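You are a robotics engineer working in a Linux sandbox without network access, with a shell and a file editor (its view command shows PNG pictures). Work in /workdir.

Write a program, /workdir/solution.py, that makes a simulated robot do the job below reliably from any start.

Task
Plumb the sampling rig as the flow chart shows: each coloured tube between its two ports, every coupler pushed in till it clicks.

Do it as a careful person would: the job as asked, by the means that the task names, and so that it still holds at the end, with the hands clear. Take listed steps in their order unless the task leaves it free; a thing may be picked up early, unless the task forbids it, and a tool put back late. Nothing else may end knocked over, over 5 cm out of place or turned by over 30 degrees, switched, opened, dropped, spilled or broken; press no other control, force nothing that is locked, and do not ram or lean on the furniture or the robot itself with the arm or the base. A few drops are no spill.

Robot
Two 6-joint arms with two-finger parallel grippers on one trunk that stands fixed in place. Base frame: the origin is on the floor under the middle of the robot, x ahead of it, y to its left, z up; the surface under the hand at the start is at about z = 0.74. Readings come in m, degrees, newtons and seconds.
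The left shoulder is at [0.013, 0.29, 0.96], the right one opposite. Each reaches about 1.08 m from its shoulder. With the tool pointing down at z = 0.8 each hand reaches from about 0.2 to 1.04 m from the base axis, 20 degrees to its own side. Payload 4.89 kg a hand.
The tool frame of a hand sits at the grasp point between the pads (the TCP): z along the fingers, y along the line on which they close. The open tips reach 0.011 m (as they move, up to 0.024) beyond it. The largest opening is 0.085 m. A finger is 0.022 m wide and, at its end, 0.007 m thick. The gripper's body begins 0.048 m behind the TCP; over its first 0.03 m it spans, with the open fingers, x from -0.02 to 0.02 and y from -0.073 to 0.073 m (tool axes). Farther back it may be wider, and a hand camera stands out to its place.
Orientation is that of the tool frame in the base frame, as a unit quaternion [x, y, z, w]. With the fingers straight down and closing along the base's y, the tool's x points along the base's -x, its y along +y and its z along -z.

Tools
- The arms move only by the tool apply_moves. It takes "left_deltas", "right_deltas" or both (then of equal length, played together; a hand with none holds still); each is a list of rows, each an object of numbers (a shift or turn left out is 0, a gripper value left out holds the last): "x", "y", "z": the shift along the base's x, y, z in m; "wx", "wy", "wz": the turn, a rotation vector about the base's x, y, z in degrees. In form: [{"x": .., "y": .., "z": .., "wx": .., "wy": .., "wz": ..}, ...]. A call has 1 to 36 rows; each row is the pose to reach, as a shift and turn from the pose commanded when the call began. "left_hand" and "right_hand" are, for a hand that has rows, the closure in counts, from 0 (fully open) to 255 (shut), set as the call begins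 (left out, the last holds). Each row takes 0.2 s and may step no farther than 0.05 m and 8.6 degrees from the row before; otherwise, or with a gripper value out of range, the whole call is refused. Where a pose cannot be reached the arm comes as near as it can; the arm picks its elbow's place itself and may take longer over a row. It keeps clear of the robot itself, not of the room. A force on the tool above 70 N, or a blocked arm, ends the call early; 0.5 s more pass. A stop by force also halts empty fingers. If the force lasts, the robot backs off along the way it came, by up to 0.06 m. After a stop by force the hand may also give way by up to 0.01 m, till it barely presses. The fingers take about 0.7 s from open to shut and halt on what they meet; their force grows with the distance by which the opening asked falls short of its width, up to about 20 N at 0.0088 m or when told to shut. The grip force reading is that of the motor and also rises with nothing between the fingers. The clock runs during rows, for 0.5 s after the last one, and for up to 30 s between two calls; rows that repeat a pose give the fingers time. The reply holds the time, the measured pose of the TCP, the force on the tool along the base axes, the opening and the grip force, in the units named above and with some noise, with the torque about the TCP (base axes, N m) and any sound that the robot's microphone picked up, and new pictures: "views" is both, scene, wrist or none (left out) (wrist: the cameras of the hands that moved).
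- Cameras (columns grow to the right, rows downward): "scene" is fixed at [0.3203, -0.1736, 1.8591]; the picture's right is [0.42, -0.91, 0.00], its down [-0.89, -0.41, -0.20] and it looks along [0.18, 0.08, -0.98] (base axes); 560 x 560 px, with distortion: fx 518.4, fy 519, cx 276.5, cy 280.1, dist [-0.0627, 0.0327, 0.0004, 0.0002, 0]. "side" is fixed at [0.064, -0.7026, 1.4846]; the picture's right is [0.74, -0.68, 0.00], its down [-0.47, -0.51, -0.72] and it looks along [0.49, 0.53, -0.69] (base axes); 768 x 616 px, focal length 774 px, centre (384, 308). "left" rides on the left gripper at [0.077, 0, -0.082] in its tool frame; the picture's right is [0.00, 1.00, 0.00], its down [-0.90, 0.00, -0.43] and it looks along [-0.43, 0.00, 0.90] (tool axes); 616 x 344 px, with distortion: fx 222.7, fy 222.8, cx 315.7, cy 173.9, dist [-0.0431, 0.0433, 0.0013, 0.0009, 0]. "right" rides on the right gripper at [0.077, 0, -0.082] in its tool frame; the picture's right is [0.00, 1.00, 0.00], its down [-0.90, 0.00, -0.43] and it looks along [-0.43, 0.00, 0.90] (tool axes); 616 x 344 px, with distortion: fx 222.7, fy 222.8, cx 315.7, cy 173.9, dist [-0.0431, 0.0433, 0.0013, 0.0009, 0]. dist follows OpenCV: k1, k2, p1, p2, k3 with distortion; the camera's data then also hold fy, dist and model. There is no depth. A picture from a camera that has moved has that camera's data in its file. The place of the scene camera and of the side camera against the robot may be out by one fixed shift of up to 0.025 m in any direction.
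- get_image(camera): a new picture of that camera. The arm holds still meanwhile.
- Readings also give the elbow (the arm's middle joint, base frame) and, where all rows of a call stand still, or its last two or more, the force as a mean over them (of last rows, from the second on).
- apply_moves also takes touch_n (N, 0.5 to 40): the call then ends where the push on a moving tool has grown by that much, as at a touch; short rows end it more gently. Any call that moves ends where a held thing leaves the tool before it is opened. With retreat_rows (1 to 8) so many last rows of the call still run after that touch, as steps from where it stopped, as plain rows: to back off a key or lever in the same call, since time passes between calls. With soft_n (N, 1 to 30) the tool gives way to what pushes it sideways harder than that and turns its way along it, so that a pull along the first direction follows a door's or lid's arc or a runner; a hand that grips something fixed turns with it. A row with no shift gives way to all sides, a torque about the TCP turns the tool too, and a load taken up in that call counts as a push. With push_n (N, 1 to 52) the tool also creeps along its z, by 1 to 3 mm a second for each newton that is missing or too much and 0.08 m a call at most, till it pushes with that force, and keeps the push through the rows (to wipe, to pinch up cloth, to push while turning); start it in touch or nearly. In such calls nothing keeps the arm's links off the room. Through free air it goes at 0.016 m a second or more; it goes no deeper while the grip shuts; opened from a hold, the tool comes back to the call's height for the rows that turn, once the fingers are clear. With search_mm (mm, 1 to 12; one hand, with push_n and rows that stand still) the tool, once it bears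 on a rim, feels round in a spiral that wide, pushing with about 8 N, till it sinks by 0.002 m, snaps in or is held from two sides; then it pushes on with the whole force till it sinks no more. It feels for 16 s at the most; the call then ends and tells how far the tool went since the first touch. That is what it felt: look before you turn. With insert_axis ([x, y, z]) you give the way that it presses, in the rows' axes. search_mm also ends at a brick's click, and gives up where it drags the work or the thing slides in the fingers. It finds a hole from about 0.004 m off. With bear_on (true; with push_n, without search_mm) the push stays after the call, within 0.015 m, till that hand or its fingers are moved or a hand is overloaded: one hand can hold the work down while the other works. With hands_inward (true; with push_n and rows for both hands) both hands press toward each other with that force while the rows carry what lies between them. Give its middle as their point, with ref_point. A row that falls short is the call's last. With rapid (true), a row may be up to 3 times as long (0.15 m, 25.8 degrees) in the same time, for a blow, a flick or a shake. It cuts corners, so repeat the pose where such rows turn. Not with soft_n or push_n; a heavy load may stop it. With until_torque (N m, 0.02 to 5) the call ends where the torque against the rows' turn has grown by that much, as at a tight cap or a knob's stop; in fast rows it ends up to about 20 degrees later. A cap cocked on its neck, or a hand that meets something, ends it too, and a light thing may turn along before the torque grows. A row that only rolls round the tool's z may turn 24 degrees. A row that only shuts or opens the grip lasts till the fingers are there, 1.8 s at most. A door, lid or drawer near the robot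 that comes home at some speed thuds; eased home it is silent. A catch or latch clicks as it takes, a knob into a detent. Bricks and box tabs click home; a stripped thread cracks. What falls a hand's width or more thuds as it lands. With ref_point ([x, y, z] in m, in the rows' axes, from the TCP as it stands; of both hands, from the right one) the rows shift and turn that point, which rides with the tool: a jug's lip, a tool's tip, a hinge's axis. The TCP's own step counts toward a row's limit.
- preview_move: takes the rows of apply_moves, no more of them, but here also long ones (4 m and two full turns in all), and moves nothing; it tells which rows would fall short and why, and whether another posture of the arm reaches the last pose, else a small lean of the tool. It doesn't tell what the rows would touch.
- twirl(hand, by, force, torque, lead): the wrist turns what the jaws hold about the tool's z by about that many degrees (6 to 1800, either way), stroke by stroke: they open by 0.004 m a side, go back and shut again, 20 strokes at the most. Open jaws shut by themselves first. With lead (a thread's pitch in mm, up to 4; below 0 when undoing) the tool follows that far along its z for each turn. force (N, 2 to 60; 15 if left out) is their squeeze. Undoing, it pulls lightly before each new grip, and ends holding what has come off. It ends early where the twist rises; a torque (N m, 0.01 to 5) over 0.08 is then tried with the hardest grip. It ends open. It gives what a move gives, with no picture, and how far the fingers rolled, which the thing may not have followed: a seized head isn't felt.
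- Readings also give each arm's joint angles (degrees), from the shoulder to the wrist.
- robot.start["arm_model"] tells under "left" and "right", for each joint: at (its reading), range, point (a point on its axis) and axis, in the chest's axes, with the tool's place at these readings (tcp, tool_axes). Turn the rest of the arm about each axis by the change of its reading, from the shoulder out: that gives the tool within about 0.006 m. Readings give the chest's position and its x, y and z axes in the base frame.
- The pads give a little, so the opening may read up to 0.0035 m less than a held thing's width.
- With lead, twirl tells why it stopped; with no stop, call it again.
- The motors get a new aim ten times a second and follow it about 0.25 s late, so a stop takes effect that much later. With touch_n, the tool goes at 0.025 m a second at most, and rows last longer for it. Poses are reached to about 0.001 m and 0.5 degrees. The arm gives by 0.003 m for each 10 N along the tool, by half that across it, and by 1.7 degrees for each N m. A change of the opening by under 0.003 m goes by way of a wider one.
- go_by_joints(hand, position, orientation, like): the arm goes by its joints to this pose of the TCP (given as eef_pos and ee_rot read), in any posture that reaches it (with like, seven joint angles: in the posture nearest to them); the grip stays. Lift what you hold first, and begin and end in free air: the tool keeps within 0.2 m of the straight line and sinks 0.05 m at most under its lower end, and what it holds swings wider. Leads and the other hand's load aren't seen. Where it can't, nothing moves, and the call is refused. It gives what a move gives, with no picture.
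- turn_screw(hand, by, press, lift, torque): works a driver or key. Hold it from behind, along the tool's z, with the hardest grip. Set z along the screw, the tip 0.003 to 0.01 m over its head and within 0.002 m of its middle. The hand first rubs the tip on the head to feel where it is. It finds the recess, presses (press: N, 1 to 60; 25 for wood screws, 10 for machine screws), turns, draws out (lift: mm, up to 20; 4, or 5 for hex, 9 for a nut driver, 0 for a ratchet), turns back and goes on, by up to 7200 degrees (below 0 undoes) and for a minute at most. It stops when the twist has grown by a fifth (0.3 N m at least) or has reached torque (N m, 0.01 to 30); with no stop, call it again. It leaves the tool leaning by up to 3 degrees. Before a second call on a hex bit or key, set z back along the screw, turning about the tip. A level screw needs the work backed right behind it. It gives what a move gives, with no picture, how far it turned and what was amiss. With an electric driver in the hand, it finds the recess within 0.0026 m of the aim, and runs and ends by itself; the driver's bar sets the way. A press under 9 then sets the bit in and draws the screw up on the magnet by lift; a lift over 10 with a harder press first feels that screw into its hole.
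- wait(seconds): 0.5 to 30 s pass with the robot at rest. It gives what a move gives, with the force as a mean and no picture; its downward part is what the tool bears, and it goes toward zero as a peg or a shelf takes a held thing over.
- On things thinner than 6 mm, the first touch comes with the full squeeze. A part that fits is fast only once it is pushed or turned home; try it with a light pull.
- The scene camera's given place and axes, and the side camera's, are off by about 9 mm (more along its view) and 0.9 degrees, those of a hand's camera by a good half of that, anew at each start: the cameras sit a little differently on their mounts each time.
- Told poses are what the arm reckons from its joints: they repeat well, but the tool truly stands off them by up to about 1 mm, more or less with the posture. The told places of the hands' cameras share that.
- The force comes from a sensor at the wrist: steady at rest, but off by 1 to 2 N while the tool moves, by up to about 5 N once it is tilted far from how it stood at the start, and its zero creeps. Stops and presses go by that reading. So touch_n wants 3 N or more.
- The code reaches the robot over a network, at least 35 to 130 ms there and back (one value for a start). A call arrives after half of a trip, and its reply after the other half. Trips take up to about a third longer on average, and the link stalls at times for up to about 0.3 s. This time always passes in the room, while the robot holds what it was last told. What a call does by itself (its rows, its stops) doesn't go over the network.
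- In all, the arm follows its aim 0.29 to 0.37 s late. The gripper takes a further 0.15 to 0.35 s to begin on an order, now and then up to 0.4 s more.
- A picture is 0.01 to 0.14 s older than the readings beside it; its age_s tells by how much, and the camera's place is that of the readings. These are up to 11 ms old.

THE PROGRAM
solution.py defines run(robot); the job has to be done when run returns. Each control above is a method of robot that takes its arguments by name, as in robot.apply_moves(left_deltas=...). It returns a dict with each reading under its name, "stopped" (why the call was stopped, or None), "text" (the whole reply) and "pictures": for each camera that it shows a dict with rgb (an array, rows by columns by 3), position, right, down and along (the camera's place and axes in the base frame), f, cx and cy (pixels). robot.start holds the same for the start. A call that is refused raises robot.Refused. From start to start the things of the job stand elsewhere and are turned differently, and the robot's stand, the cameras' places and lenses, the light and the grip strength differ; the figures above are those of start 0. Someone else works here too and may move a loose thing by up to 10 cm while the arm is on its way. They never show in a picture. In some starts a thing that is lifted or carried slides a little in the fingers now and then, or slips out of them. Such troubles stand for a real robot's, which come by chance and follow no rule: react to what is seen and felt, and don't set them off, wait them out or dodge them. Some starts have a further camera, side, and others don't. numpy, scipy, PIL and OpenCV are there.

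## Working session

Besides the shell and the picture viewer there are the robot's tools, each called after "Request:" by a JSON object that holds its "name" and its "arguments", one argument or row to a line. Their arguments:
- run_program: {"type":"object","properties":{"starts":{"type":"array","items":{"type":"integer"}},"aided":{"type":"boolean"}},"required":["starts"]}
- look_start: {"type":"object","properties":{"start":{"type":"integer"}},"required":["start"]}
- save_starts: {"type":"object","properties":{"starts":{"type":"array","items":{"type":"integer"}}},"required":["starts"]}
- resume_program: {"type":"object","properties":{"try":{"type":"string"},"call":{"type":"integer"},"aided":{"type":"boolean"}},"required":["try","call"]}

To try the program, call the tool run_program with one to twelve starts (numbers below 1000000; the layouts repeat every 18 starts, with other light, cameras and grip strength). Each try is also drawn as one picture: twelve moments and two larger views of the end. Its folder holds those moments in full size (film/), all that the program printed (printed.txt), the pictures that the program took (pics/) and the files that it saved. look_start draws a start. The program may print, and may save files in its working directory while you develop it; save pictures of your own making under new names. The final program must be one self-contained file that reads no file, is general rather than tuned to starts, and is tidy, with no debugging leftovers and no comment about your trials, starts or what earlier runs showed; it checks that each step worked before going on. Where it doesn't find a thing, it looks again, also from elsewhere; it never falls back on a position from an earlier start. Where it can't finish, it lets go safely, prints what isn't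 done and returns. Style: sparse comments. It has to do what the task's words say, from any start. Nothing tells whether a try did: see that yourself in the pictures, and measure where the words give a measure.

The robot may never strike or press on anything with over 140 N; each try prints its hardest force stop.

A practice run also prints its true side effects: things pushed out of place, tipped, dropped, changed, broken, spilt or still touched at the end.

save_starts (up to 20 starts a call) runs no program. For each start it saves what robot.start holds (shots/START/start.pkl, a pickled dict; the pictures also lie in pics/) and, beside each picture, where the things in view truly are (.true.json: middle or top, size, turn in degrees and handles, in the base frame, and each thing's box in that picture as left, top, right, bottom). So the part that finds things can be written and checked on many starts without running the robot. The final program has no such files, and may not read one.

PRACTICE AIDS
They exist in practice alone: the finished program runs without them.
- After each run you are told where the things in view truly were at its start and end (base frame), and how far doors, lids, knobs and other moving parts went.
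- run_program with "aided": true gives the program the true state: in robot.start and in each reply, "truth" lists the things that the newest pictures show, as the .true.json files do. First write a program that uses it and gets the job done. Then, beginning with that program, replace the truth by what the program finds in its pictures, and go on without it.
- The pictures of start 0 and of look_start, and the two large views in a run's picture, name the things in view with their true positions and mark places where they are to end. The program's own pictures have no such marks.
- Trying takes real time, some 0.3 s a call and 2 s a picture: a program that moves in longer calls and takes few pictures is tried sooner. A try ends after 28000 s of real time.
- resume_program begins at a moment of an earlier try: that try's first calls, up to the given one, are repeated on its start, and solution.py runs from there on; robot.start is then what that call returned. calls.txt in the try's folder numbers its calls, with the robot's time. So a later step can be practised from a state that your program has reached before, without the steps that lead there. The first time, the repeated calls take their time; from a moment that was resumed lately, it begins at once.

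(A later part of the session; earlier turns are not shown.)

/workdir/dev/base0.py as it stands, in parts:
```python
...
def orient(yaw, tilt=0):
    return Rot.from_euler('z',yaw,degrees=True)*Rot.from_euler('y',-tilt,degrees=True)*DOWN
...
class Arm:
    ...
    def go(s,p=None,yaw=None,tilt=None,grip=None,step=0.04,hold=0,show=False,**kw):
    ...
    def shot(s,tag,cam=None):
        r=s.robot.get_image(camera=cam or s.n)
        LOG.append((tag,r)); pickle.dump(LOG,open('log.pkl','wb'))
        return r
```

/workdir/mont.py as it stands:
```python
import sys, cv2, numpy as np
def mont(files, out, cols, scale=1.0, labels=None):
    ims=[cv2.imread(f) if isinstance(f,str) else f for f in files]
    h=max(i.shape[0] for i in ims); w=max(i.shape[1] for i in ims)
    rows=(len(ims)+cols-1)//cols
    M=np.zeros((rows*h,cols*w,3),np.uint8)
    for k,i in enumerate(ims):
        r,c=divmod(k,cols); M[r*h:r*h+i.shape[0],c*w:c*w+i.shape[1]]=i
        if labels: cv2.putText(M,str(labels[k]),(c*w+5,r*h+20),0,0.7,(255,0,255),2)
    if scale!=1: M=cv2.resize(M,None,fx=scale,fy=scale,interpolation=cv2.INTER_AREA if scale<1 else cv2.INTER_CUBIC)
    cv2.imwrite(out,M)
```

View /workdir/v/a.png

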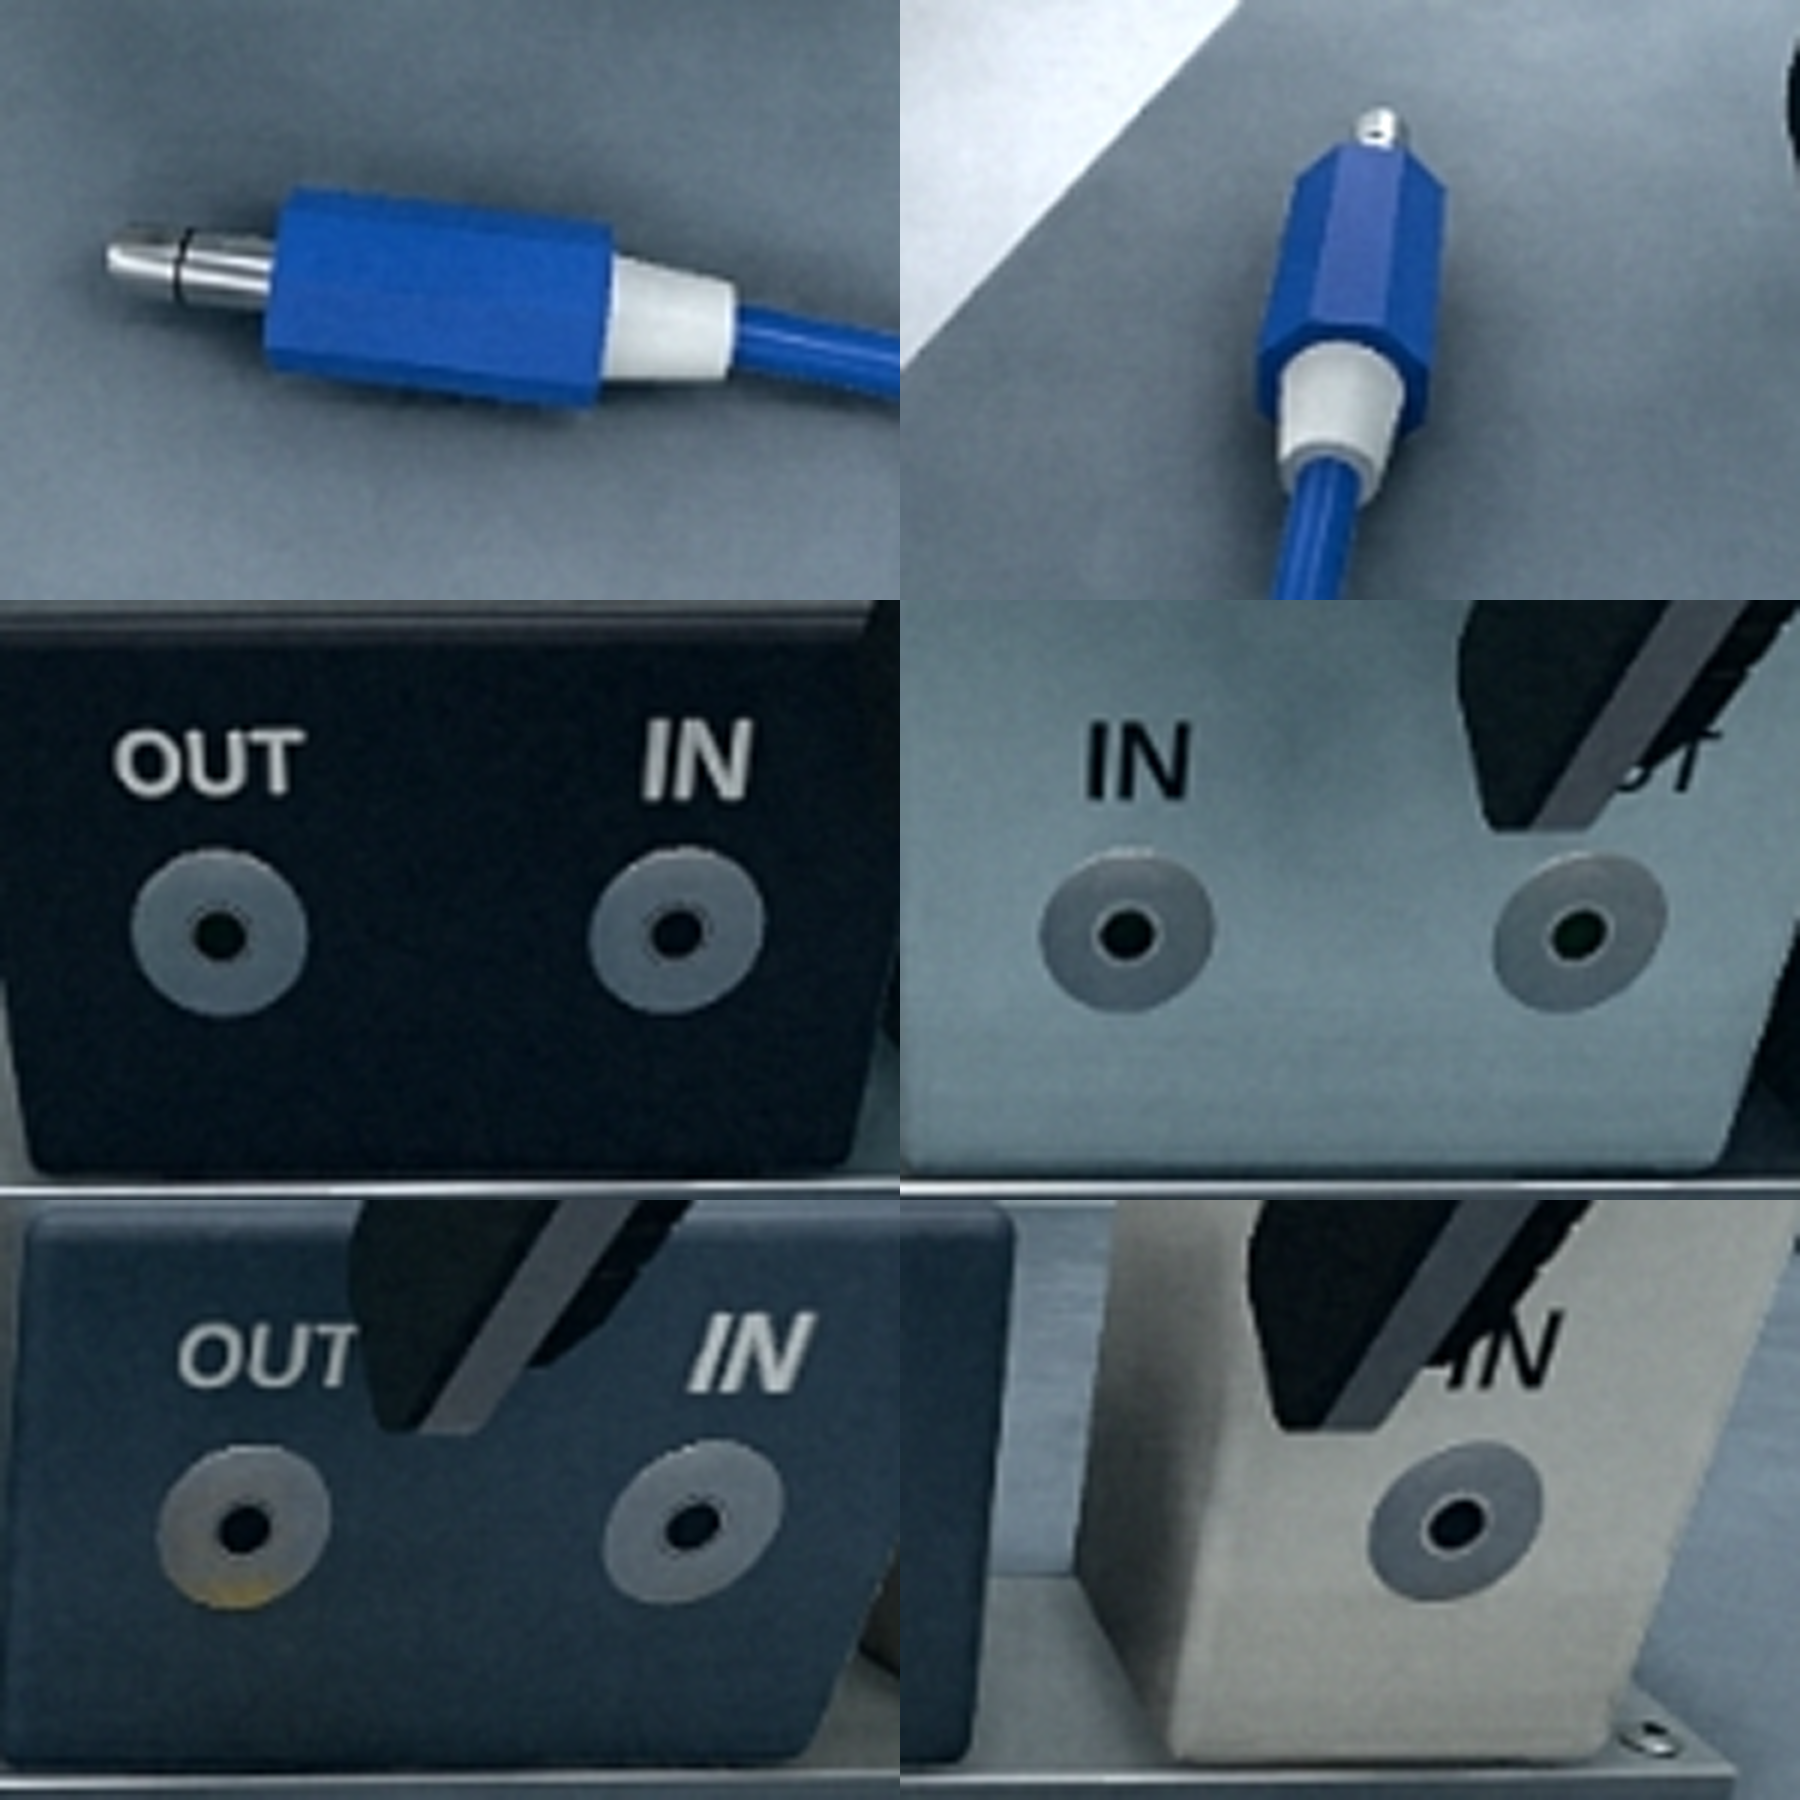

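View /workdir/v/b.png

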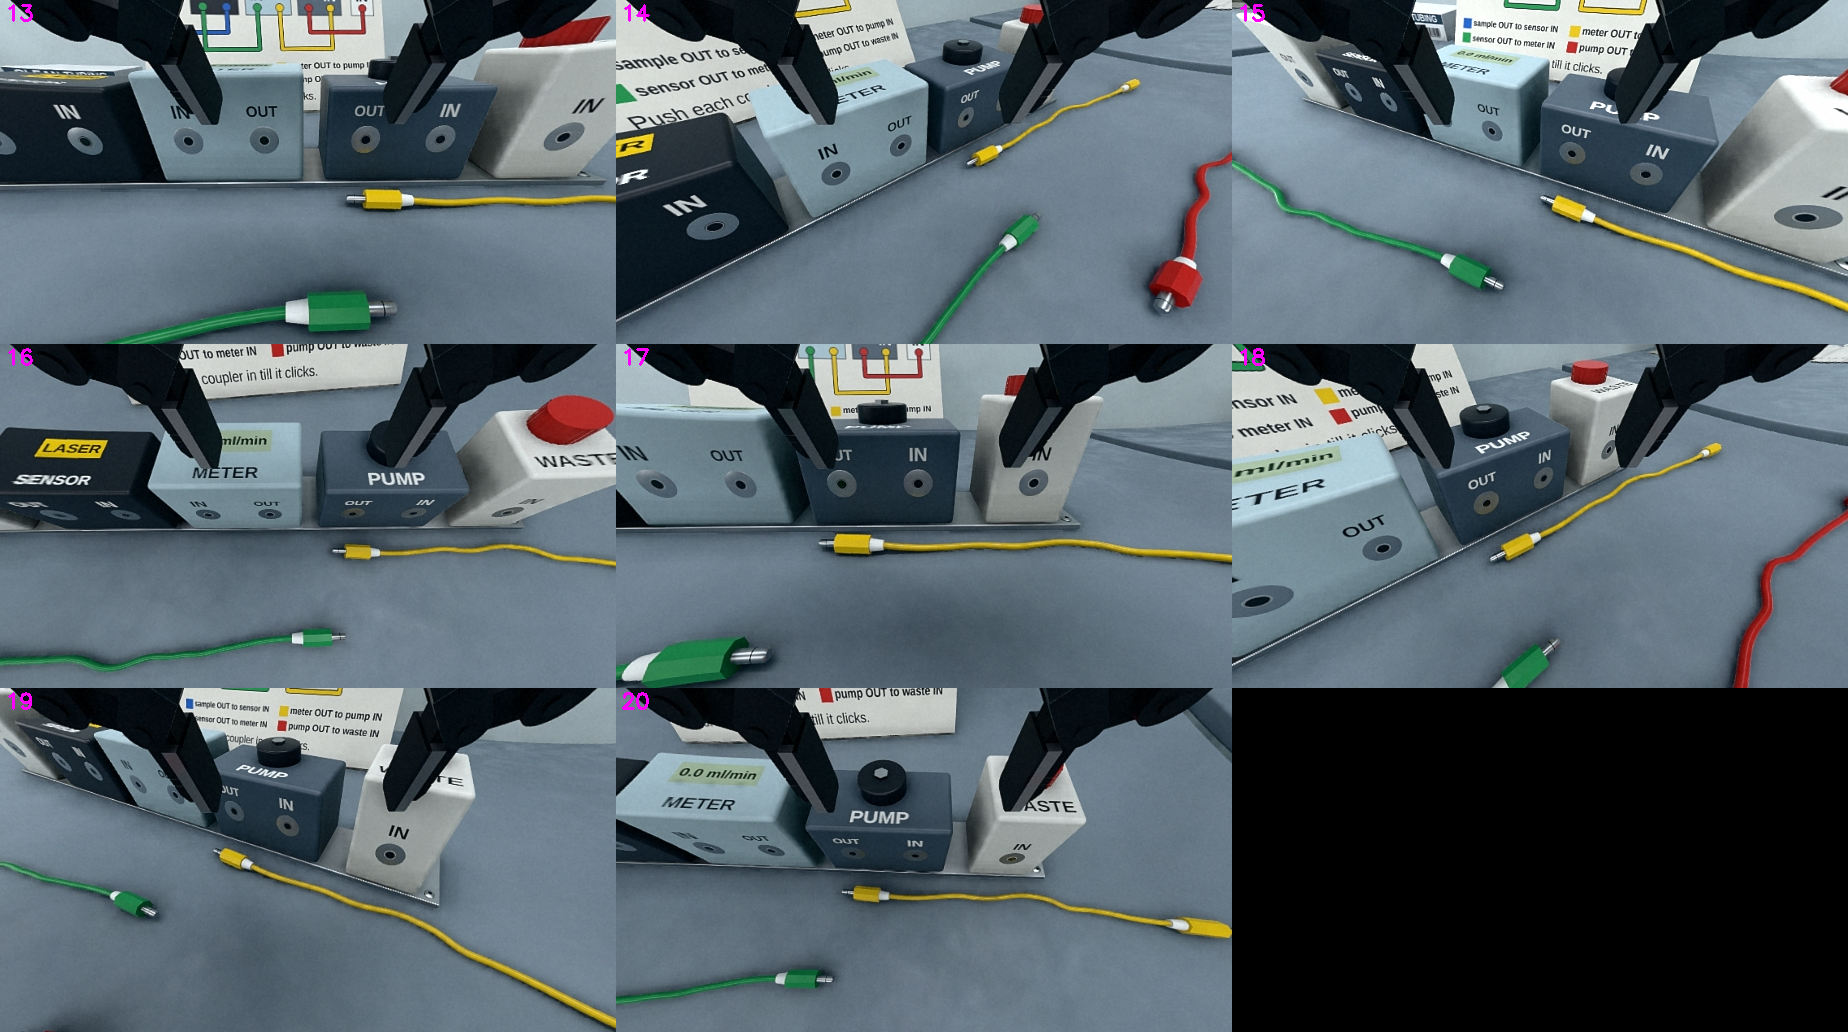

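```bash
cd /workdir; cat > dev/cam.py <<'E'
import numpy as np, cv2
from scipy.spatial.transform import Rotation as Rot
class View:
    def __init__(s, pic, fix=np.zeros(6)):
        s.rgb=pic['rgb']; s.pic=pic
        s.K=np.array([[pic['f'],0,pic['cx']],[0,pic.get('fy',pic['f']),pic['cy']],[0,0,1.]])
        s.dist=np.array(pic.get('dist',np.zeros(5)),float)
        s.R0=np.array([pic['right'],pic['down'],pic['along']],float).T; s.p0=np.array(pic['position'],float)
        s.set(fix)
    def set(s,fix):
        s.p=s.p0+s.R0@fix[:3]; s.R=s.R0@Rot.from_rotvec(fix[3:6]).as_matrix(); return s
    def project(s,P):
        q=(np.asarray(P,float)-s.p)@s.R; z=np.maximum(q[...,2],1e-3)
        x=q[...,0]/z; y=q[...,1]/z; r=x*x+y*y; k1,k2,p1,p2,k3=s.dist
        g=1+r*(k1+r*(k2+r*k3))
        return np.stack([s.K[0,0]*(x*g+2*p1*x*y+p2*(r+2*x*x))+s.K[0,2], s.K[1,1]*(y*g+p1*(r+2*y*y)+2*p2*x*y)+s.K[1,2]],-1)
    def ray(s,uv):
        q=cv2.undistortPointsIter(np.array(uv,float).reshape(-1,1,2),s.K,s.dist,None,None,(3,50,1e-9))[:,0]
        d=np.c_[q,np.ones(len(q))]@s.R.T
        return d/np.linalg.norm(d,axis=1,keepdims=True)
    def hit(s,uv,axis,val):
        d=s.ray(uv); return s.p+d*((val-s.p[axis])/d[:,axis])[:,None]
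    def sample(s,P,img=None):
        uv=s.project(P).astype(np.float32)
        return cv2.remap(s.rgb if img is None else img,uv[...,0],uv[...,1],cv2.INTER_CUBIC)
E
cat > dev/ba0.py <<'E'
import sys; sys.path+=['dev','.']
from cam import *; import pickle
from scipy.optimize import least_squares
L=pickle.load(open('runs/002_start0/log.pkl','rb'))
V=[View(list(r['pictures'].values())[0]) for t,r in L]
def tri(obs):
    A=np.zeros((3,3));b=np.zeros(3)
    for i,x,y in obs:
        d=V[i].ray([615-x,343-y])[0]; M=np.eye(3)-np.outer(d,d); A+=M;b+=M@V[i].p
    return np.linalg.solve(A,b)
P=[tri([(1,274,141),(5,160,141),(2,292,142)]),tri([(5,276,140),(1,389,140)]),tri([(5,352,140),(9,226,140)]),tri([(9,328,140),(13,188,141)]),tri([(9,402,140),(13,264,140)]),
 tri([(13,365,140),(17,226,140)]),tri([(13,440,139),(17,302,140)]),tri([(13,563,136),(17,417,138)])]
P=np.array(P); print(P.round(4))
g=np.arange(-60,61)*0.00025
Y,Z=np.meshgrid(g,g); rr=np.hypot(Y,Z)
k=rr[30:-30,30:-30]; ker=-(k<0.003).astype(np.float32)/(k<0.003).sum()+((k>0.004)&(k<0.0072))/((k>0.004)&(k<0.0072)).sum()
fix=np.zeros(6)
for it in range(3):
    obs=[]
    for i in range(1,22):
        v=V[i].set(fix)
        for j,p in enumerate(P):
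            uv=v.project(p)
            if not(20<uv[0]<596 and 132<343-uv[1]<330 or 240<uv[0]<370 and 80<343-uv[1]<330) : continue
            d=p-v.p
            if d[0]/np.linalg.norm(d)<0.5: continue
            im=v.sample(p+np.stack([0*Y,Y,Z],-1)).astype(np.float32).mean(-1)
            r=cv2.filter2D(np.log(im+20),-1,ker.astype(np.float32))[40:-40,40:-40]
            a,b=np.unravel_index(r.argmax(),r.shape)
            if r.max()>0.4: obs.append((i,j,v.project(p+[0,g[b+40],g[a+40]])))
    def res(x):
        return np.concatenate([V[i].set(x[:6]).project(x[6:].reshape(-1,3)[j])-uv for i,j,uv in obs])
    s=least_squares(res,np.r_[fix,P.ravel()],loss='soft_l1',f_scale=0.3,x_scale=0.001)
    fix=s.x[:6];P=s.x[6:].reshape(-1,3)
    print(len(obs),np.std(s.fun),np.abs(s.fun).max(),fix[:3]*1000,np.degrees(fix[3:]))
print((P*1000).round(2)); print(np.diff(P[:,1])*1000)
cov=np.linalg.inv(s.jac.T@s.jac)*np.var(s.fun); print(np.sqrt(np.diag(cov))[:9]*1000)
np.save('dev/fix0.npy',fix)
st=pickle.load(open('shots/0/start.pkl','rb')); v=View(st['pictures']['left'],fix); print(v.p-st['left_eef_pos'], v.p0-st['left_eef_pos'])
x0=P[:,0].mean()
ys=np.arange(0.23,-0.40,-0.00035); zs=np.arange(0.86,0.73,-0.00035)
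Y,Z=np.meshgrid(ys,zs)
out=np.vstack([V[i].set(fix).sample(np.stack([0*Y+x0,Y,Z],-1)) for i in (1,9,13,17)])
cv2.imwrite('v/a.png',out[...,::-1])
E
python3 dev/ba0.py
```

```text
[[ 0.6751  0.1612  0.7867]
 [ 0.6763  0.0691  0.7871]
 [ 0.6749  0.009   0.7875]
 [ 0.6732 -0.0714  0.7877]
 [ 0.6754 -0.131   0.7874]
 [ 0.6754 -0.2112  0.7865]
 [ 0.6753 -0.2715  0.7871]
 [ 0.6757 -0.3632  0.7886]]
63 0.17023744870916663 0.6261935350407839 [ 1.86988231 -0.04423011  1.64545053] [ 0.37398415 -0.04282907  0.45686987]
64 0.1991326496786724 0.9988970252950935 [ 1.94924807 -0.12601728  1.72761086] [ 0.38625424 -0.04895309  0.44833076]
64 0.19437089851315062 0.7062219026314551 [ 1.96208048 -0.20890673  1.7542392 ] [ 0.38383031 -0.0503812   0.44522696]
[[ 675.11  162.42  785.49]
 [ 675.24   70.41  785.31]
 [ 675.25   10.55  785.3 ]
 [ 675.39  -69.59  785.09]
 [ 675.16 -129.54  785.27]
 [ 675.24 -209.58  785.21]
 [ 675.26 -269.57  785.16]
 [ 675.29 -361.55  785.21]]
[-92.00795994 -59.85972896 -80.13482502 -59.95548249 -80.0360445
 -59.9911712  -91.9756897 ]
[0.12253425 0.30901151 0.1672355  0.94852424 0.44261975 0.26265482
 0.12902882 0.12705807 0.27979872]
[-0.07503764  0.00266057  0.08082326] [-0.0756  0.0007  0.0825]
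```

View /workdir/v/a.png

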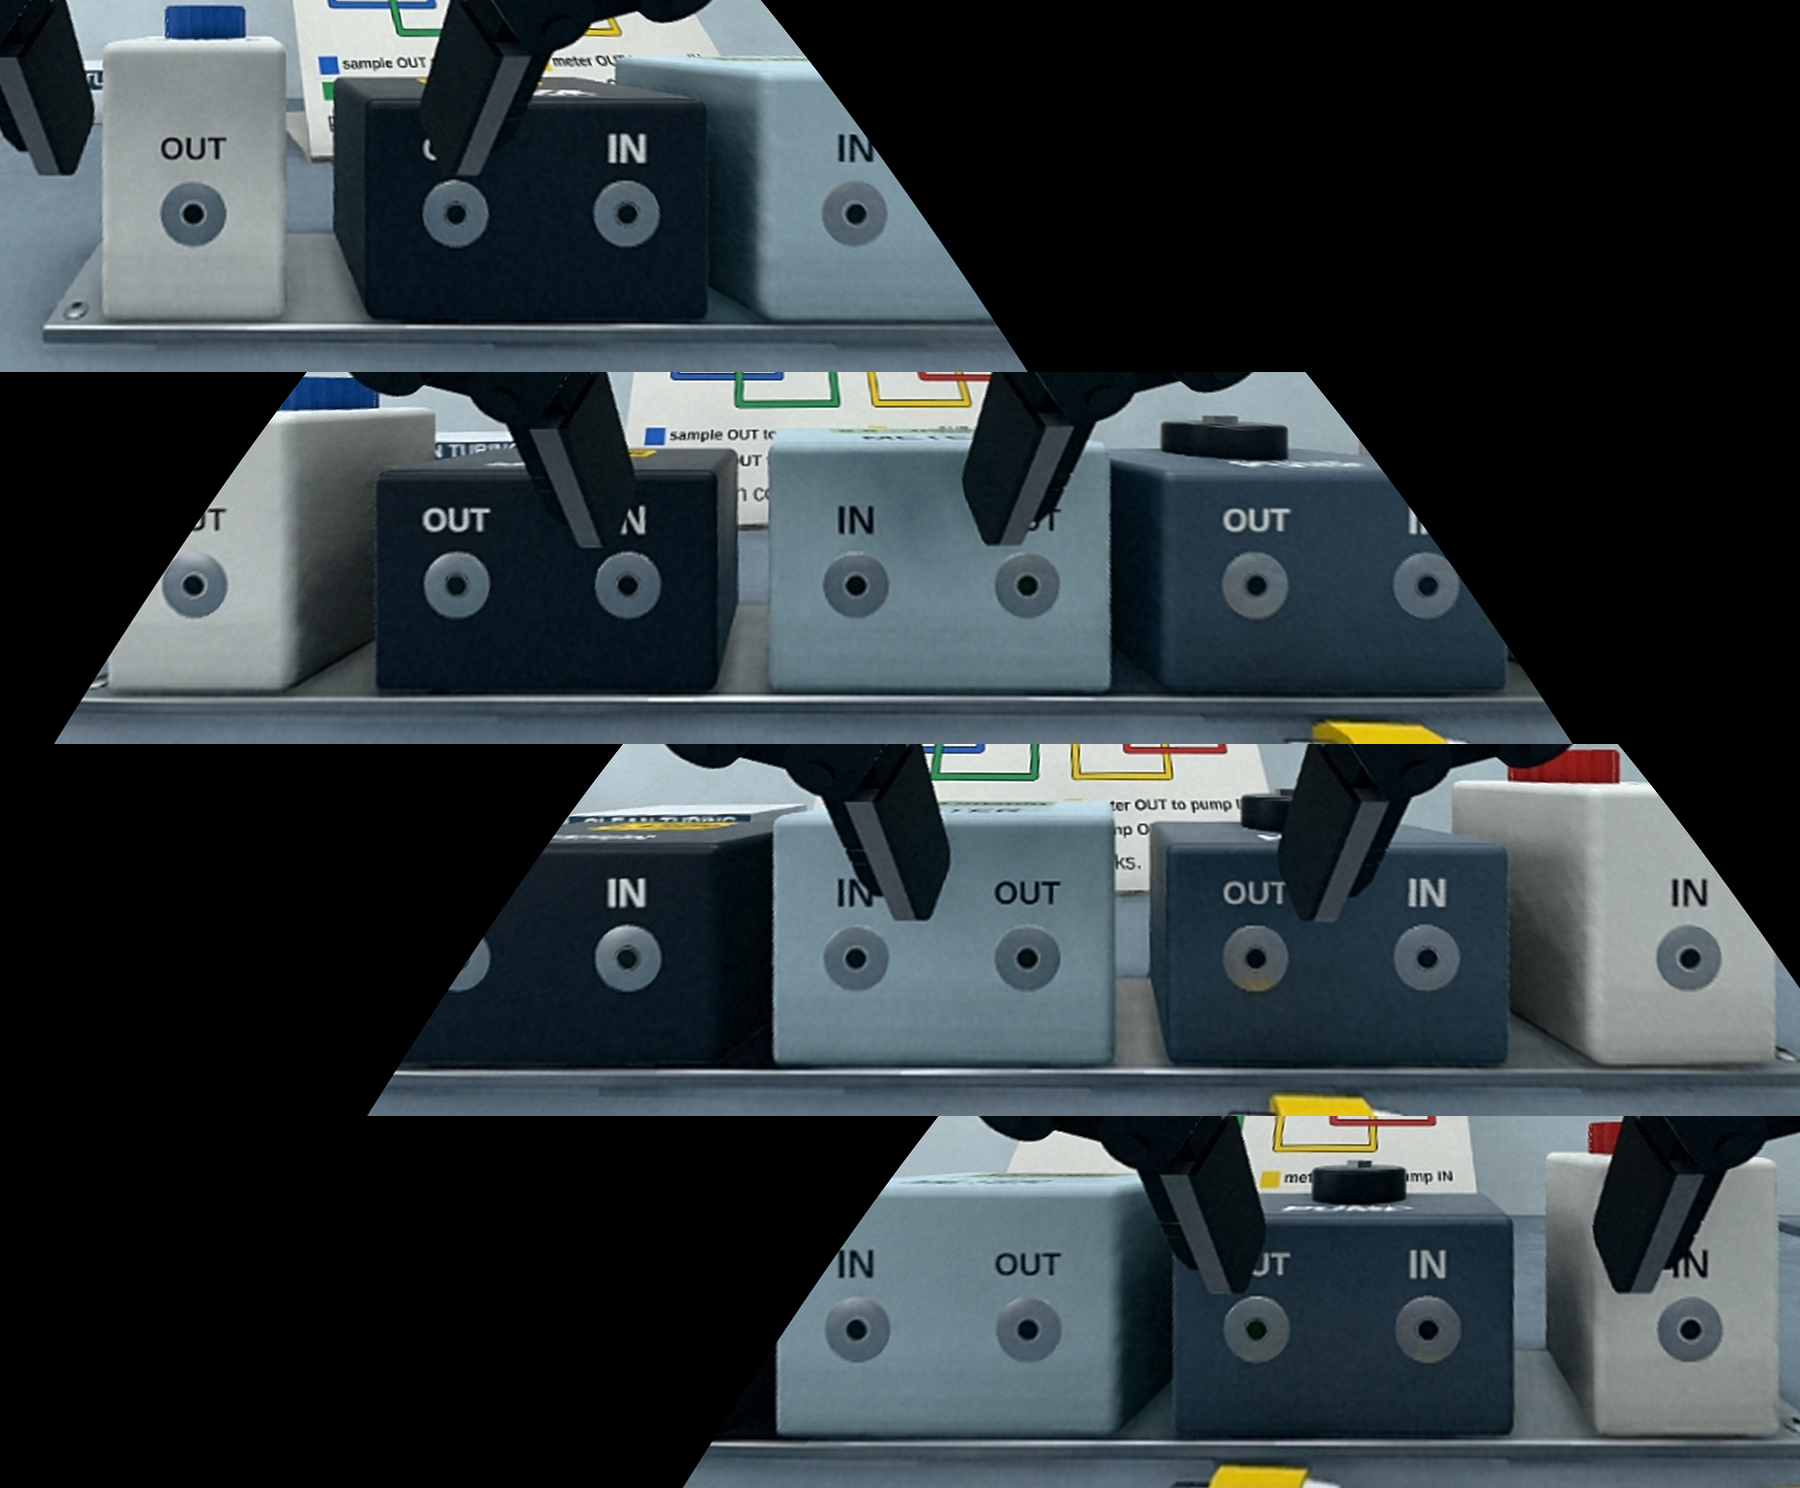

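```bash
cd /workdir; cat dev/base0.py > solution.py; cat >> solution.py <<'E'
def tcp_for(c,yaw,tilt):
    R=orient(yaw,tilt)
    return np.array(c)-R.apply([0,0,0.0205])
def run(robot):
    L=Arm(robot,'left'); R=Arm(robot,'right')
    R.go([0.45,-0.2,0.95],60,20)
    T=15
    d=np.array([np.cos(np.radians(104.6)),np.sin(np.radians(104.6)),0])
    c=np.array([0.414,0.346,0.747])-0.004*d
    p=tcp_for(c,104.6,T)
    L.go(p+[0,0,0.05],104.6,T,grip=160,hold=1); L.shot('pre')
    L.go(p,step=0.015,hold=2,show=True); L.shot('down')
    L.go(grip=255,hold=3,show=True); L.shot('grip')
    L.go(p+[0,0,0.04],step=0.015,hold=1); L.shot('lift'); L.shot('s','side')
    port=np.array([0.6752,0.1624,0.7852])
    q=tcp_for(port-[0.029+0.01,0,0],0,T)
    L.go(q-[0.03,0,0],0,T,step=0.02,hold=1); L.shot('near'); L.shot('s','side')
    R.go([0.62,0.02,0.83],80,35,hold=1)
    L.go(q,hold=2); L.shot('front'); R.shot('r')
    for k in range(1,16):
        r=L.go(q+[0.002*k,0,0],hold=2)
        ex={a:b for a,b in r.items() if a not in robot.start}
        print(k,ex)
        if r['left_wrist_force'][0]<-25: break
        if k in (6,9): R.shot('r')
    L.shot('in'); R.shot('r')
    for k in range(4):
        r=L.go(L.p-[0.002,0,0],hold=2)
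    R.shot('r')
    L.go(grip=160,hold=3)
    L.go(L.p+[-0.01,0,0.06],hold=1); L.shot('after'); R.shot('r')
    L.go([0.55,0.2,0.95],0,0); L.shot('over'); L.shot('s','side')
E
cat > dev/showlog.py <<'E'
import sys; sys.path+=['.']
import pickle
from mont import *
L=pickle.load(open(sys.argv[1]+'/log.pkl','rb'))
W=[(i,t,list(r['pictures'].values())[0]['rgb']) for i,(t,r) in enumerate(L)]
a=[(i,t,im[::-1,::-1,::-1].copy()) for i,t,im in W if im.shape[0]==344]
b=[(i,t,im[...,::-1].copy()) for i,t,im in W if im.shape[0]!=344]
mont([x[2] for x in a],'v/a.png',3,1,[f'{x[0]} {x[1]}' for x in a])
if b: mont([x[2] for x in b],'v/b.png',3,0.85,[f'{x[0]} {x[1]}' for x in b])
E
```

```text
(no output)
```

Request:
{"name": "run_program", "arguments": {
  "starts": [0],
  "aided": true
}}

```text
start 0: the program ran to its end; ended at 51 s after 48 calls; force stops 0; side effects: none; picture: runs/003_start0/film.png
truly, at the start (base frame, m): blue tube middle [0.449, 0.186, 0.743]; blue tube coupler middle [0.414, 0.346, 0.747], turned 20.0 degrees; blue tube coupler middle [0.497, 0.03, 0.747], turned 18.0 degrees; green tube middle [0.556, -0.013, 0.743]; green tube coupler middle [0.559, 0.15, 0.747], turned 5.0 degrees; green tube coupler middle [0.566, -0.176, 0.747], turned 5.0 degrees; yellow tube middle [0.644, -0.382, 0.743]; yellow tube coupler middle [0.648, -0.219, 0.747], turned 0.0 degrees; yellow tube coupler middle [0.628, -0.544, 0.747], turned 0.0 degrees; red tube middle [0.496, -0.385, 0.743]; red tube coupler middle [0.485, -0.222, 0.747], turned 5.0 degrees; red tube coupler middle [0.494, -0.548, 0.747], turned 6.0 degrees
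truly, at the end (base frame, m): blue tube middle [0.54, 0.094, 0.757]; blue tube coupler middle [0.664, 0.162, 0.785], turned 19.0 degrees; blue tube coupler middle [0.489, -0.049, 0.747], turned 173.0 degrees; green tube middle [0.556, -0.013, 0.743]; green tube coupler middle [0.559, 0.15, 0.747], turned 5.0 degrees; green tube coupler middle [0.566, -0.176, 0.747], turned 5.0 degrees; yellow tube middle [0.644, -0.382, 0.743]; yellow tube coupler middle [0.648, -0.219, 0.747], turned 0.0 degrees; yellow tube coupler middle [0.628, -0.544, 0.747], turned 0.0 degrees; red tube middle [0.496, -0.385, 0.743]; red tube coupler middle [0.485, -0.222, 0.747], turned 5.0 degrees; red tube coupler middle [0.494, -0.548, 0.747], turned 6.0 degrees; flow chart middle [0.997, -0.105, 0.873], turned -84.0 degrees
, 1.7] 0.0141 [12.9, 32.5, 0.0, 108.3, 155.1, 93.3, 12.6]
10 {'left_mean force': [-6.1, -1.39, 1.3], 'right_mean force': [0.31, 1.0, -3.09], "left joints allow a turn about the tool's z of": [180.0, -160.0]}
left 34.7 [0.6529 0.1624 0.805 ] [0.6504, 0.162, 0.8049] [-8.8, -1.2, 1.7] 0.0141 [12.9, 32.6, 0.0, 108.1, 154.8, 93.3, 12.6]
11 {'left_mean force': [-8.49, -1.25, 1.69], 'right_mean force': [0.3, 0.91, -2.96], "left joints allow a turn about the tool's z of": [180.0, -160.0]}
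left 36.0 [0.6549 0.1624 0.805 ] [0.6509, 0.1619, 0.805] [-11.2, -2.7, 2.4] 0.0141 [12.8, 32.7, 0.0, 107.9, 154.6, 93.2, 12.5]
12 {'left_mean force': [-11.04, -2.33, 2.28], 'right_mean force': [0.14, 0.99, -3.05], "left joints allow a turn about the tool's z of": [180.0, -160.0]}
left 37.3 [0.6569 0.1624 0.805 ] [0.6541, 0.162, 0.8048] [-8.6, -2.5, 1.6] 0.0141 [12.7, 32.9, 0.0, 107.6, 154.6, 93.2, 12.4]
13 {'left_mean force': [-8.66, -2.0, 1.6], 'right_mean force': [0.22, 0.89, -2.95], "left joints allow a turn about the tool's z of": [180.0, -160.0], 'heard': 'snap'}
left 38.6 [0.6589 0.1624 0.805 ] [0.6552, 0.1621, 0.805] [-13.1, -2.2, 2.0] 0.0141 [12.7, 33.0, 0.0, 107.2, 154.1, 93.2, 12.4]
14 {'left_mean force': [-12.86, -1.52, 2.1], 'right_mean force': [0.33, 1.11, -2.87], "left joints allow a turn about the tool's z of": [180.0, -160.0]}
left 40.0 [0.6609 0.1624 0.805 ] [0.6552, 0.1621, 0.8051] [-17.2, -0.9, 2.7] 0.0141 [12.7, 33.0, 0.0, 107.1, 153.9, 93.2, 12.5]
15 {'left_mean force': [-17.14, -0.65, 2.66], 'right_mean force': [0.36, 1.28, -3.04], "left joints allow a turn about the tool's z of": [180.0, -160.0]}
left 41.4 [0.6589 0.1624 0.805 ] [0.6552, 0.1621, 0.805] [-13.0, -2.0, 1.6] 0.0141 [12.7, 33.0, 0.0, 107.2, 154.1, 93.2, 12.4]
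left 42.7 [0.6569 0.1624 0.805 ] [0.6551, 0.1622, 0.8049] [-6.1, -3.1, 0.5] 0.0141 [12.7, 33.0, 0.0, 107.4, 154.6, 93.2, 12.4]
left 44.0 [0.6549 0.1624 0.805 ] [0.655, 0.1621, 0.8048] [0.1, -0.9, -0.1] 0.0141 [12.8, 33.0, 0.0, 107.6, 155.0, 93.3, 12.6]
left 45.3 [0.6529 0.1624 0.805 ] [0.6549, 0.1621, 0.8047] [3.9, -1.7, -0.9] 0.0141 [12.8, 32.9, 0.0, 107.8, 155.4, 93.3, 12.5]
left 48.1 [0.6529 0.1624 0.805 ] [0.6549, 0.1621, 0.8047] [0.7, 0.3, 0.1] 0.0319 [12.8, 33.0, 0.0, 107.8, 155.4, 93.3, 12.5]
left 49.4 [0.6429 0.1624 0.865 ] [0.6425, 0.1621, 0.8654] [0.5, 0.0, -0.2] 0.0319 [13.0, 25.6, 0.0, 107.9, 148.0, 93.4, 12.7]
left 51.1 [0.55 0.2  0.95] [0.5496, 0.2004, 0.9502] [-0.3, -0.1, 0.2] 0.0319 [9.8, 10.1, 0.0, 108.3, 118.5, 90.1, 9.9]
```

```bash
cd /workdir; grep -v "^right_\|^chest\|elbow" runs/003_start0/printed.txt | cut -c1-150 | head -70; python3 dev/showlog.py runs/003_start0
```

```text
right 2.5 [ 0.45 -0.2   0.95] [0.45, -0.1997, 0.9497] [0.5, 0.1, -1.4] 0.0851 [2.3, -9.1, 0.0, 133.6, 135.6, 73.1, -56.0]
left 6.5 [0.4163 0.337  0.8168] [0.416, 0.3371, 0.8168] [-0.3, -0.3, 1.0] 0.0319 [1.6, 7.3, 0.0, 138.4, 141.6, 104.5, 106.7]
clock: 8.4
left_eef_pos: [0.4164, 0.337, 0.767]
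left_ee_rot: [0.784, -0.606, -0.103, -0.081]
left_wrist_force: [-0.1, -0.1, 1.3]
left_mean force: [-0.27, -0.03, 0.91]
left_ft_torque: [-0.03, -0.03, -0.02]
left_opening: 0.0319
left_finger_force: 0.2
left_joint angles: [1.6, 16.4, 0.0, 140.2, 152.5, 104.5, 106.6]
left joints allow a turn about the tool's z of: [280.0, -60.0]
clock: 10.6
left_eef_pos: [0.4165, 0.337, 0.7672]
left_ee_rot: [0.784, -0.606, -0.103, -0.081]
left_wrist_force: [-0.7, 0.3, 1.5]
left_mean force: [-0.41, 0.29, 1.33]
left_ft_torque: [-0.07, -0.12, -0.03]
left_opening: 0.0141
left_finger_force: 19.6
left_joint angles: [1.6, 16.4, 0.0, 140.2, 152.5, 104.5, 106.6]
left joints allow a turn about the tool's z of: [280.0, -60.0]
left 12.2 [0.4163 0.337  0.8068] [0.4162, 0.337, 0.8071] [-0.3, 0.1, 0.5] 0.0141 [1.6, 9.0, 0.0, 138.8, 143.7, 104.5, 106.7]
left 16.0 [0.6009 0.1624 0.805 ] [0.601, 0.1629, 0.8052] [0.2, 0.2, 0.0] 0.0141 [14.0, 28.5, 0.0, 116.1, 159.0, 93.7, 13.7]
right 18.7 [0.62 0.02 0.83] [0.6196, 0.0203, 0.8295] [0.1, 0.4, -2.6] 0.0851 [17.0, 37.0, 0.0, 103.4, 158.0, 59.2, -58.0]
left 20.0 [0.6309 0.1624 0.805 ] [0.6304, 0.1627, 0.8047] [0.0, 0.2, 0.1] 0.0141 [13.3, 30.9, 0.0, 111.6, 157.0, 93.5, 13.1]
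left 21.4 [0.6329 0.1624 0.805 ] [0.6328, 0.1627, 0.8048] [0.3, 0.1, 0.1] 0.0141 [13.3, 31.1, 0.0, 111.2, 156.8, 93.5, 13.0]
1 {'left_mean force': [0.23, 0.01, 0.21], 'right_mean force': [0.2, 0.58, -3.33], "left joints allow a turn about the tool's z of": [180.0, -160.0]}
left 22.7 [0.6349 0.1624 0.805 ] [0.6349, 0.1627, 0.8048] [0.2, 0.3, 0.2] 0.0141 [13.2, 31.3, 0.0, 110.9, 156.6, 93.5, 13.0]
2 {'left_mean force': [0.25, 0.2, 0.09], 'right_mean force': [0.32, 0.63, -3.14], "left joints allow a turn about the tool's z of": [180.0, -160.0]}
left 24.1 [0.6369 0.1624 0.805 ] [0.6373, 0.1623, 0.8045] [0.2, 0.2, -0.2] 0.0141 [13.2, 31.5, 0.0, 110.5, 156.5, 93.5, 12.9]
3 {'left_mean force': [0.38, -0.18, -0.05], 'right_mean force': [0.27, 0.6, -2.98], "left joints allow a turn about the tool's z of": [180.0, -160.0]}
left 25.4 [0.6389 0.1624 0.805 ] [0.6394, 0.1626, 0.8046] [0.4, 0.0, -0.2] 0.0141 [13.1, 31.7, 0.0, 110.1, 156.3, 93.5, 12.9]
4 {'left_mean force': [0.24, -0.19, 0.02], 'right_mean force': [0.3, 0.58, -3.07], "left joints allow a turn about the tool's z of": [180.0, -160.0]}
left 26.7 [0.6409 0.1624 0.805 ] [0.641, 0.1632, 0.8053] [0.1, -0.2, -0.3] 0.0141 [13.0, 31.7, 0.0, 109.9, 156.2, 93.5, 12.8]
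5 {'left_mean force': [0.35, 0.13, -0.14], 'right_mean force': [0.37, 0.62, -2.98], "left joints allow a turn about the tool's z of": [180.0, -160.0]}
left 28.0 [0.6429 0.1624 0.805 ] [0.6421, 0.1625, 0.8052] [0.4, 0.0, 0.1] 0.0141 [13.0, 31.9, 0.0, 109.7, 156.0, 93.5, 12.8]
6 {'left_mean force': [0.35, -0.11, 0.04], 'right_mean force': [0.41, 0.7, -3.08], "left joints allow a turn about the tool's z of": [180.0, -160.0]}
left 29.4 [0.6449 0.1624 0.805 ] [0.6442, 0.1621, 0.8048] [-0.9, -1.7, -0.6] 0.0141 [13.0, 32.1, 0.0, 109.3, 155.8, 93.3, 12.7]
7 {'left_mean force': [-0.83, -1.48, -0.53], 'right_mean force': [0.35, 0.78, -2.98], "left joints allow a turn about the tool's z of": [180.0, -160.0
left 30.7 [0.6469 0.1624 0.805 ] [0.6466, 0.1618, 0.8047] [-2.7, -1.6, -0.3] 0.0141 [13.0, 32.3, 0.0, 108.9, 155.6, 93.3, 12.7]
8 {'left_mean force': [-3.15, -1.43, 0.16], 'right_mean force': [0.37, 0.87, -2.84], "left joints allow a turn about the tool's z of": [180.0, -160.0]
left 32.0 [0.6489 0.1624 0.805 ] [0.6482, 0.1619, 0.8048] [-3.3, -1.5, 0.2] 0.0141 [12.9, 32.4, 0.0, 108.7, 155.5, 93.3, 12.6]
9 {'left_mean force': [-2.74, -1.99, 0.07], 'right_mean force': [0.25, 0.89, -2.82], "left joints allow a turn about the tool's z of": [180.0, -160.0]
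left 33.4 [0.6509 0.1624 0.805 ] [0.6492, 0.1618, 0.8047] [-6.6, -1.5, 1.7] 0.0141 [12.9, 32.5, 0.0, 108.3, 155.1, 93.3, 12.6]
10 {'left_mean force': [-6.1, -1.39, 1.3], 'right_mean force': [0.31, 1.0, -3.09], "left joints allow a turn about the tool's z of": [180.0, -160.0]}
left 34.7 [0.6529 0.1624 0.805 ] [0.6504, 0.162, 0.8049] [-8.8, -1.2, 1.7] 0.0141 [12.9, 32.6, 0.0, 108.1, 154.8, 93.3, 12.6]
11 {'left_mean force': [-8.49, -1.25, 1.69], 'right_mean force': [0.3, 0.91, -2.96], "left joints allow a turn about the tool's z of": [180.0, -160.0]
left 36.0 [0.6549 0.1624 0.805 ] [0.6509, 0.1619, 0.805] [-11.2, -2.7, 2.4] 0.0141 [12.8, 32.7, 0.0, 107.9, 154.6, 93.2, 12.5]
12 {'left_mean force': [-11.04, -2.33, 2.28], 'right_mean force': [0.14, 0.99, -3.05], "left joints allow a turn about the tool's z of": [180.0, -160.
left 37.3 [0.6569 0.1624 0.805 ] [0.6541, 0.162, 0.8048] [-8.6, -2.5, 1.6] 0.0141 [12.7, 32.9, 0.0, 107.6, 154.6, 93.2, 12.4]
13 {'left_mean force': [-8.66, -2.0, 1.6], 'right_mean force': [0.22, 0.89, -2.95], "left joints allow a turn about the tool's z of": [180.0, -160.0],
left 38.6 [0.6589 0.1624 0.805 ] [0.6552, 0.1621, 0.805] [-13.1, -2.2, 2.0] 0.0141 [12.7, 33.0, 0.0, 107.2, 154.1, 93.2, 12.4]
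14 {'left_mean force': [-12.86, -1.52, 2.1], 'right_mean force': [0.33, 1.11, -2.87], "left joints allow a turn about the tool's z of": [180.0, -160.0
left 40.0 [0.6609 0.1624 0.805 ] [0.6552, 0.1621, 0.8051] [-17.2, -0.9, 2.7] 0.0141 [12.7, 33.0, 0.0, 107.1, 153.9, 93.2, 12.5]
15 {'left_mean force': [-17.14, -0.65, 2.66], 'right_mean force': [0.36, 1.28, -3.04], "left joints allow a turn about the tool's z of": [180.0, -160.
left 41.4 [0.6589 0.1624 0.805 ] [0.6552, 0.1621, 0.805] [-13.0, -2.0, 1.6] 0.0141 [12.7, 33.0, 0.0, 107.2, 154.1, 93.2, 12.4]
left 42.7 [0.6569 0.1624 0.805 ] [0.6551, 0.1622, 0.8049] [-6.1, -3.1, 0.5] 0.0141 [12.7, 33.0, 0.0, 107.4, 154.6, 93.2, 12.4]
left 44.0 [0.6549 0.1624 0.805 ] [0.655, 0.1621, 0.8048] [0.1, -0.9, -0.1] 0.0141 [12.8, 33.0, 0.0, 107.6, 155.0, 93.3, 12.6]
left 45.3 [0.6529 0.1624 0.805 ] [0.6549, 0.1621, 0.8047] [3.9, -1.7, -0.9] 0.0141 [12.8, 32.9, 0.0, 107.8, 155.4, 93.3, 12.5]
left 48.1 [0.6529 0.1624 0.805 ] [0.6549, 0.1621, 0.8047] [0.7, 0.3, 0.1] 0.0319 [12.8, 33.0, 0.0, 107.8, 155.4, 93.3, 12.5]
left 49.4 [0.6429 0.1624 0.865 ] [0.6425, 0.1621, 0.8654] [0.5, 0.0, -0.2] 0.0319 [13.0, 25.6, 0.0, 107.9, 148.0, 93.4, 12.7]
left 51.1 [0.55 0.2  0.95] [0.5496, 0.2004, 0.9502] [-0.3, -0.1, 0.2] 0.0319 [9.8, 10.1, 0.0, 108.3, 118.5, 90.1, 9.9]
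```

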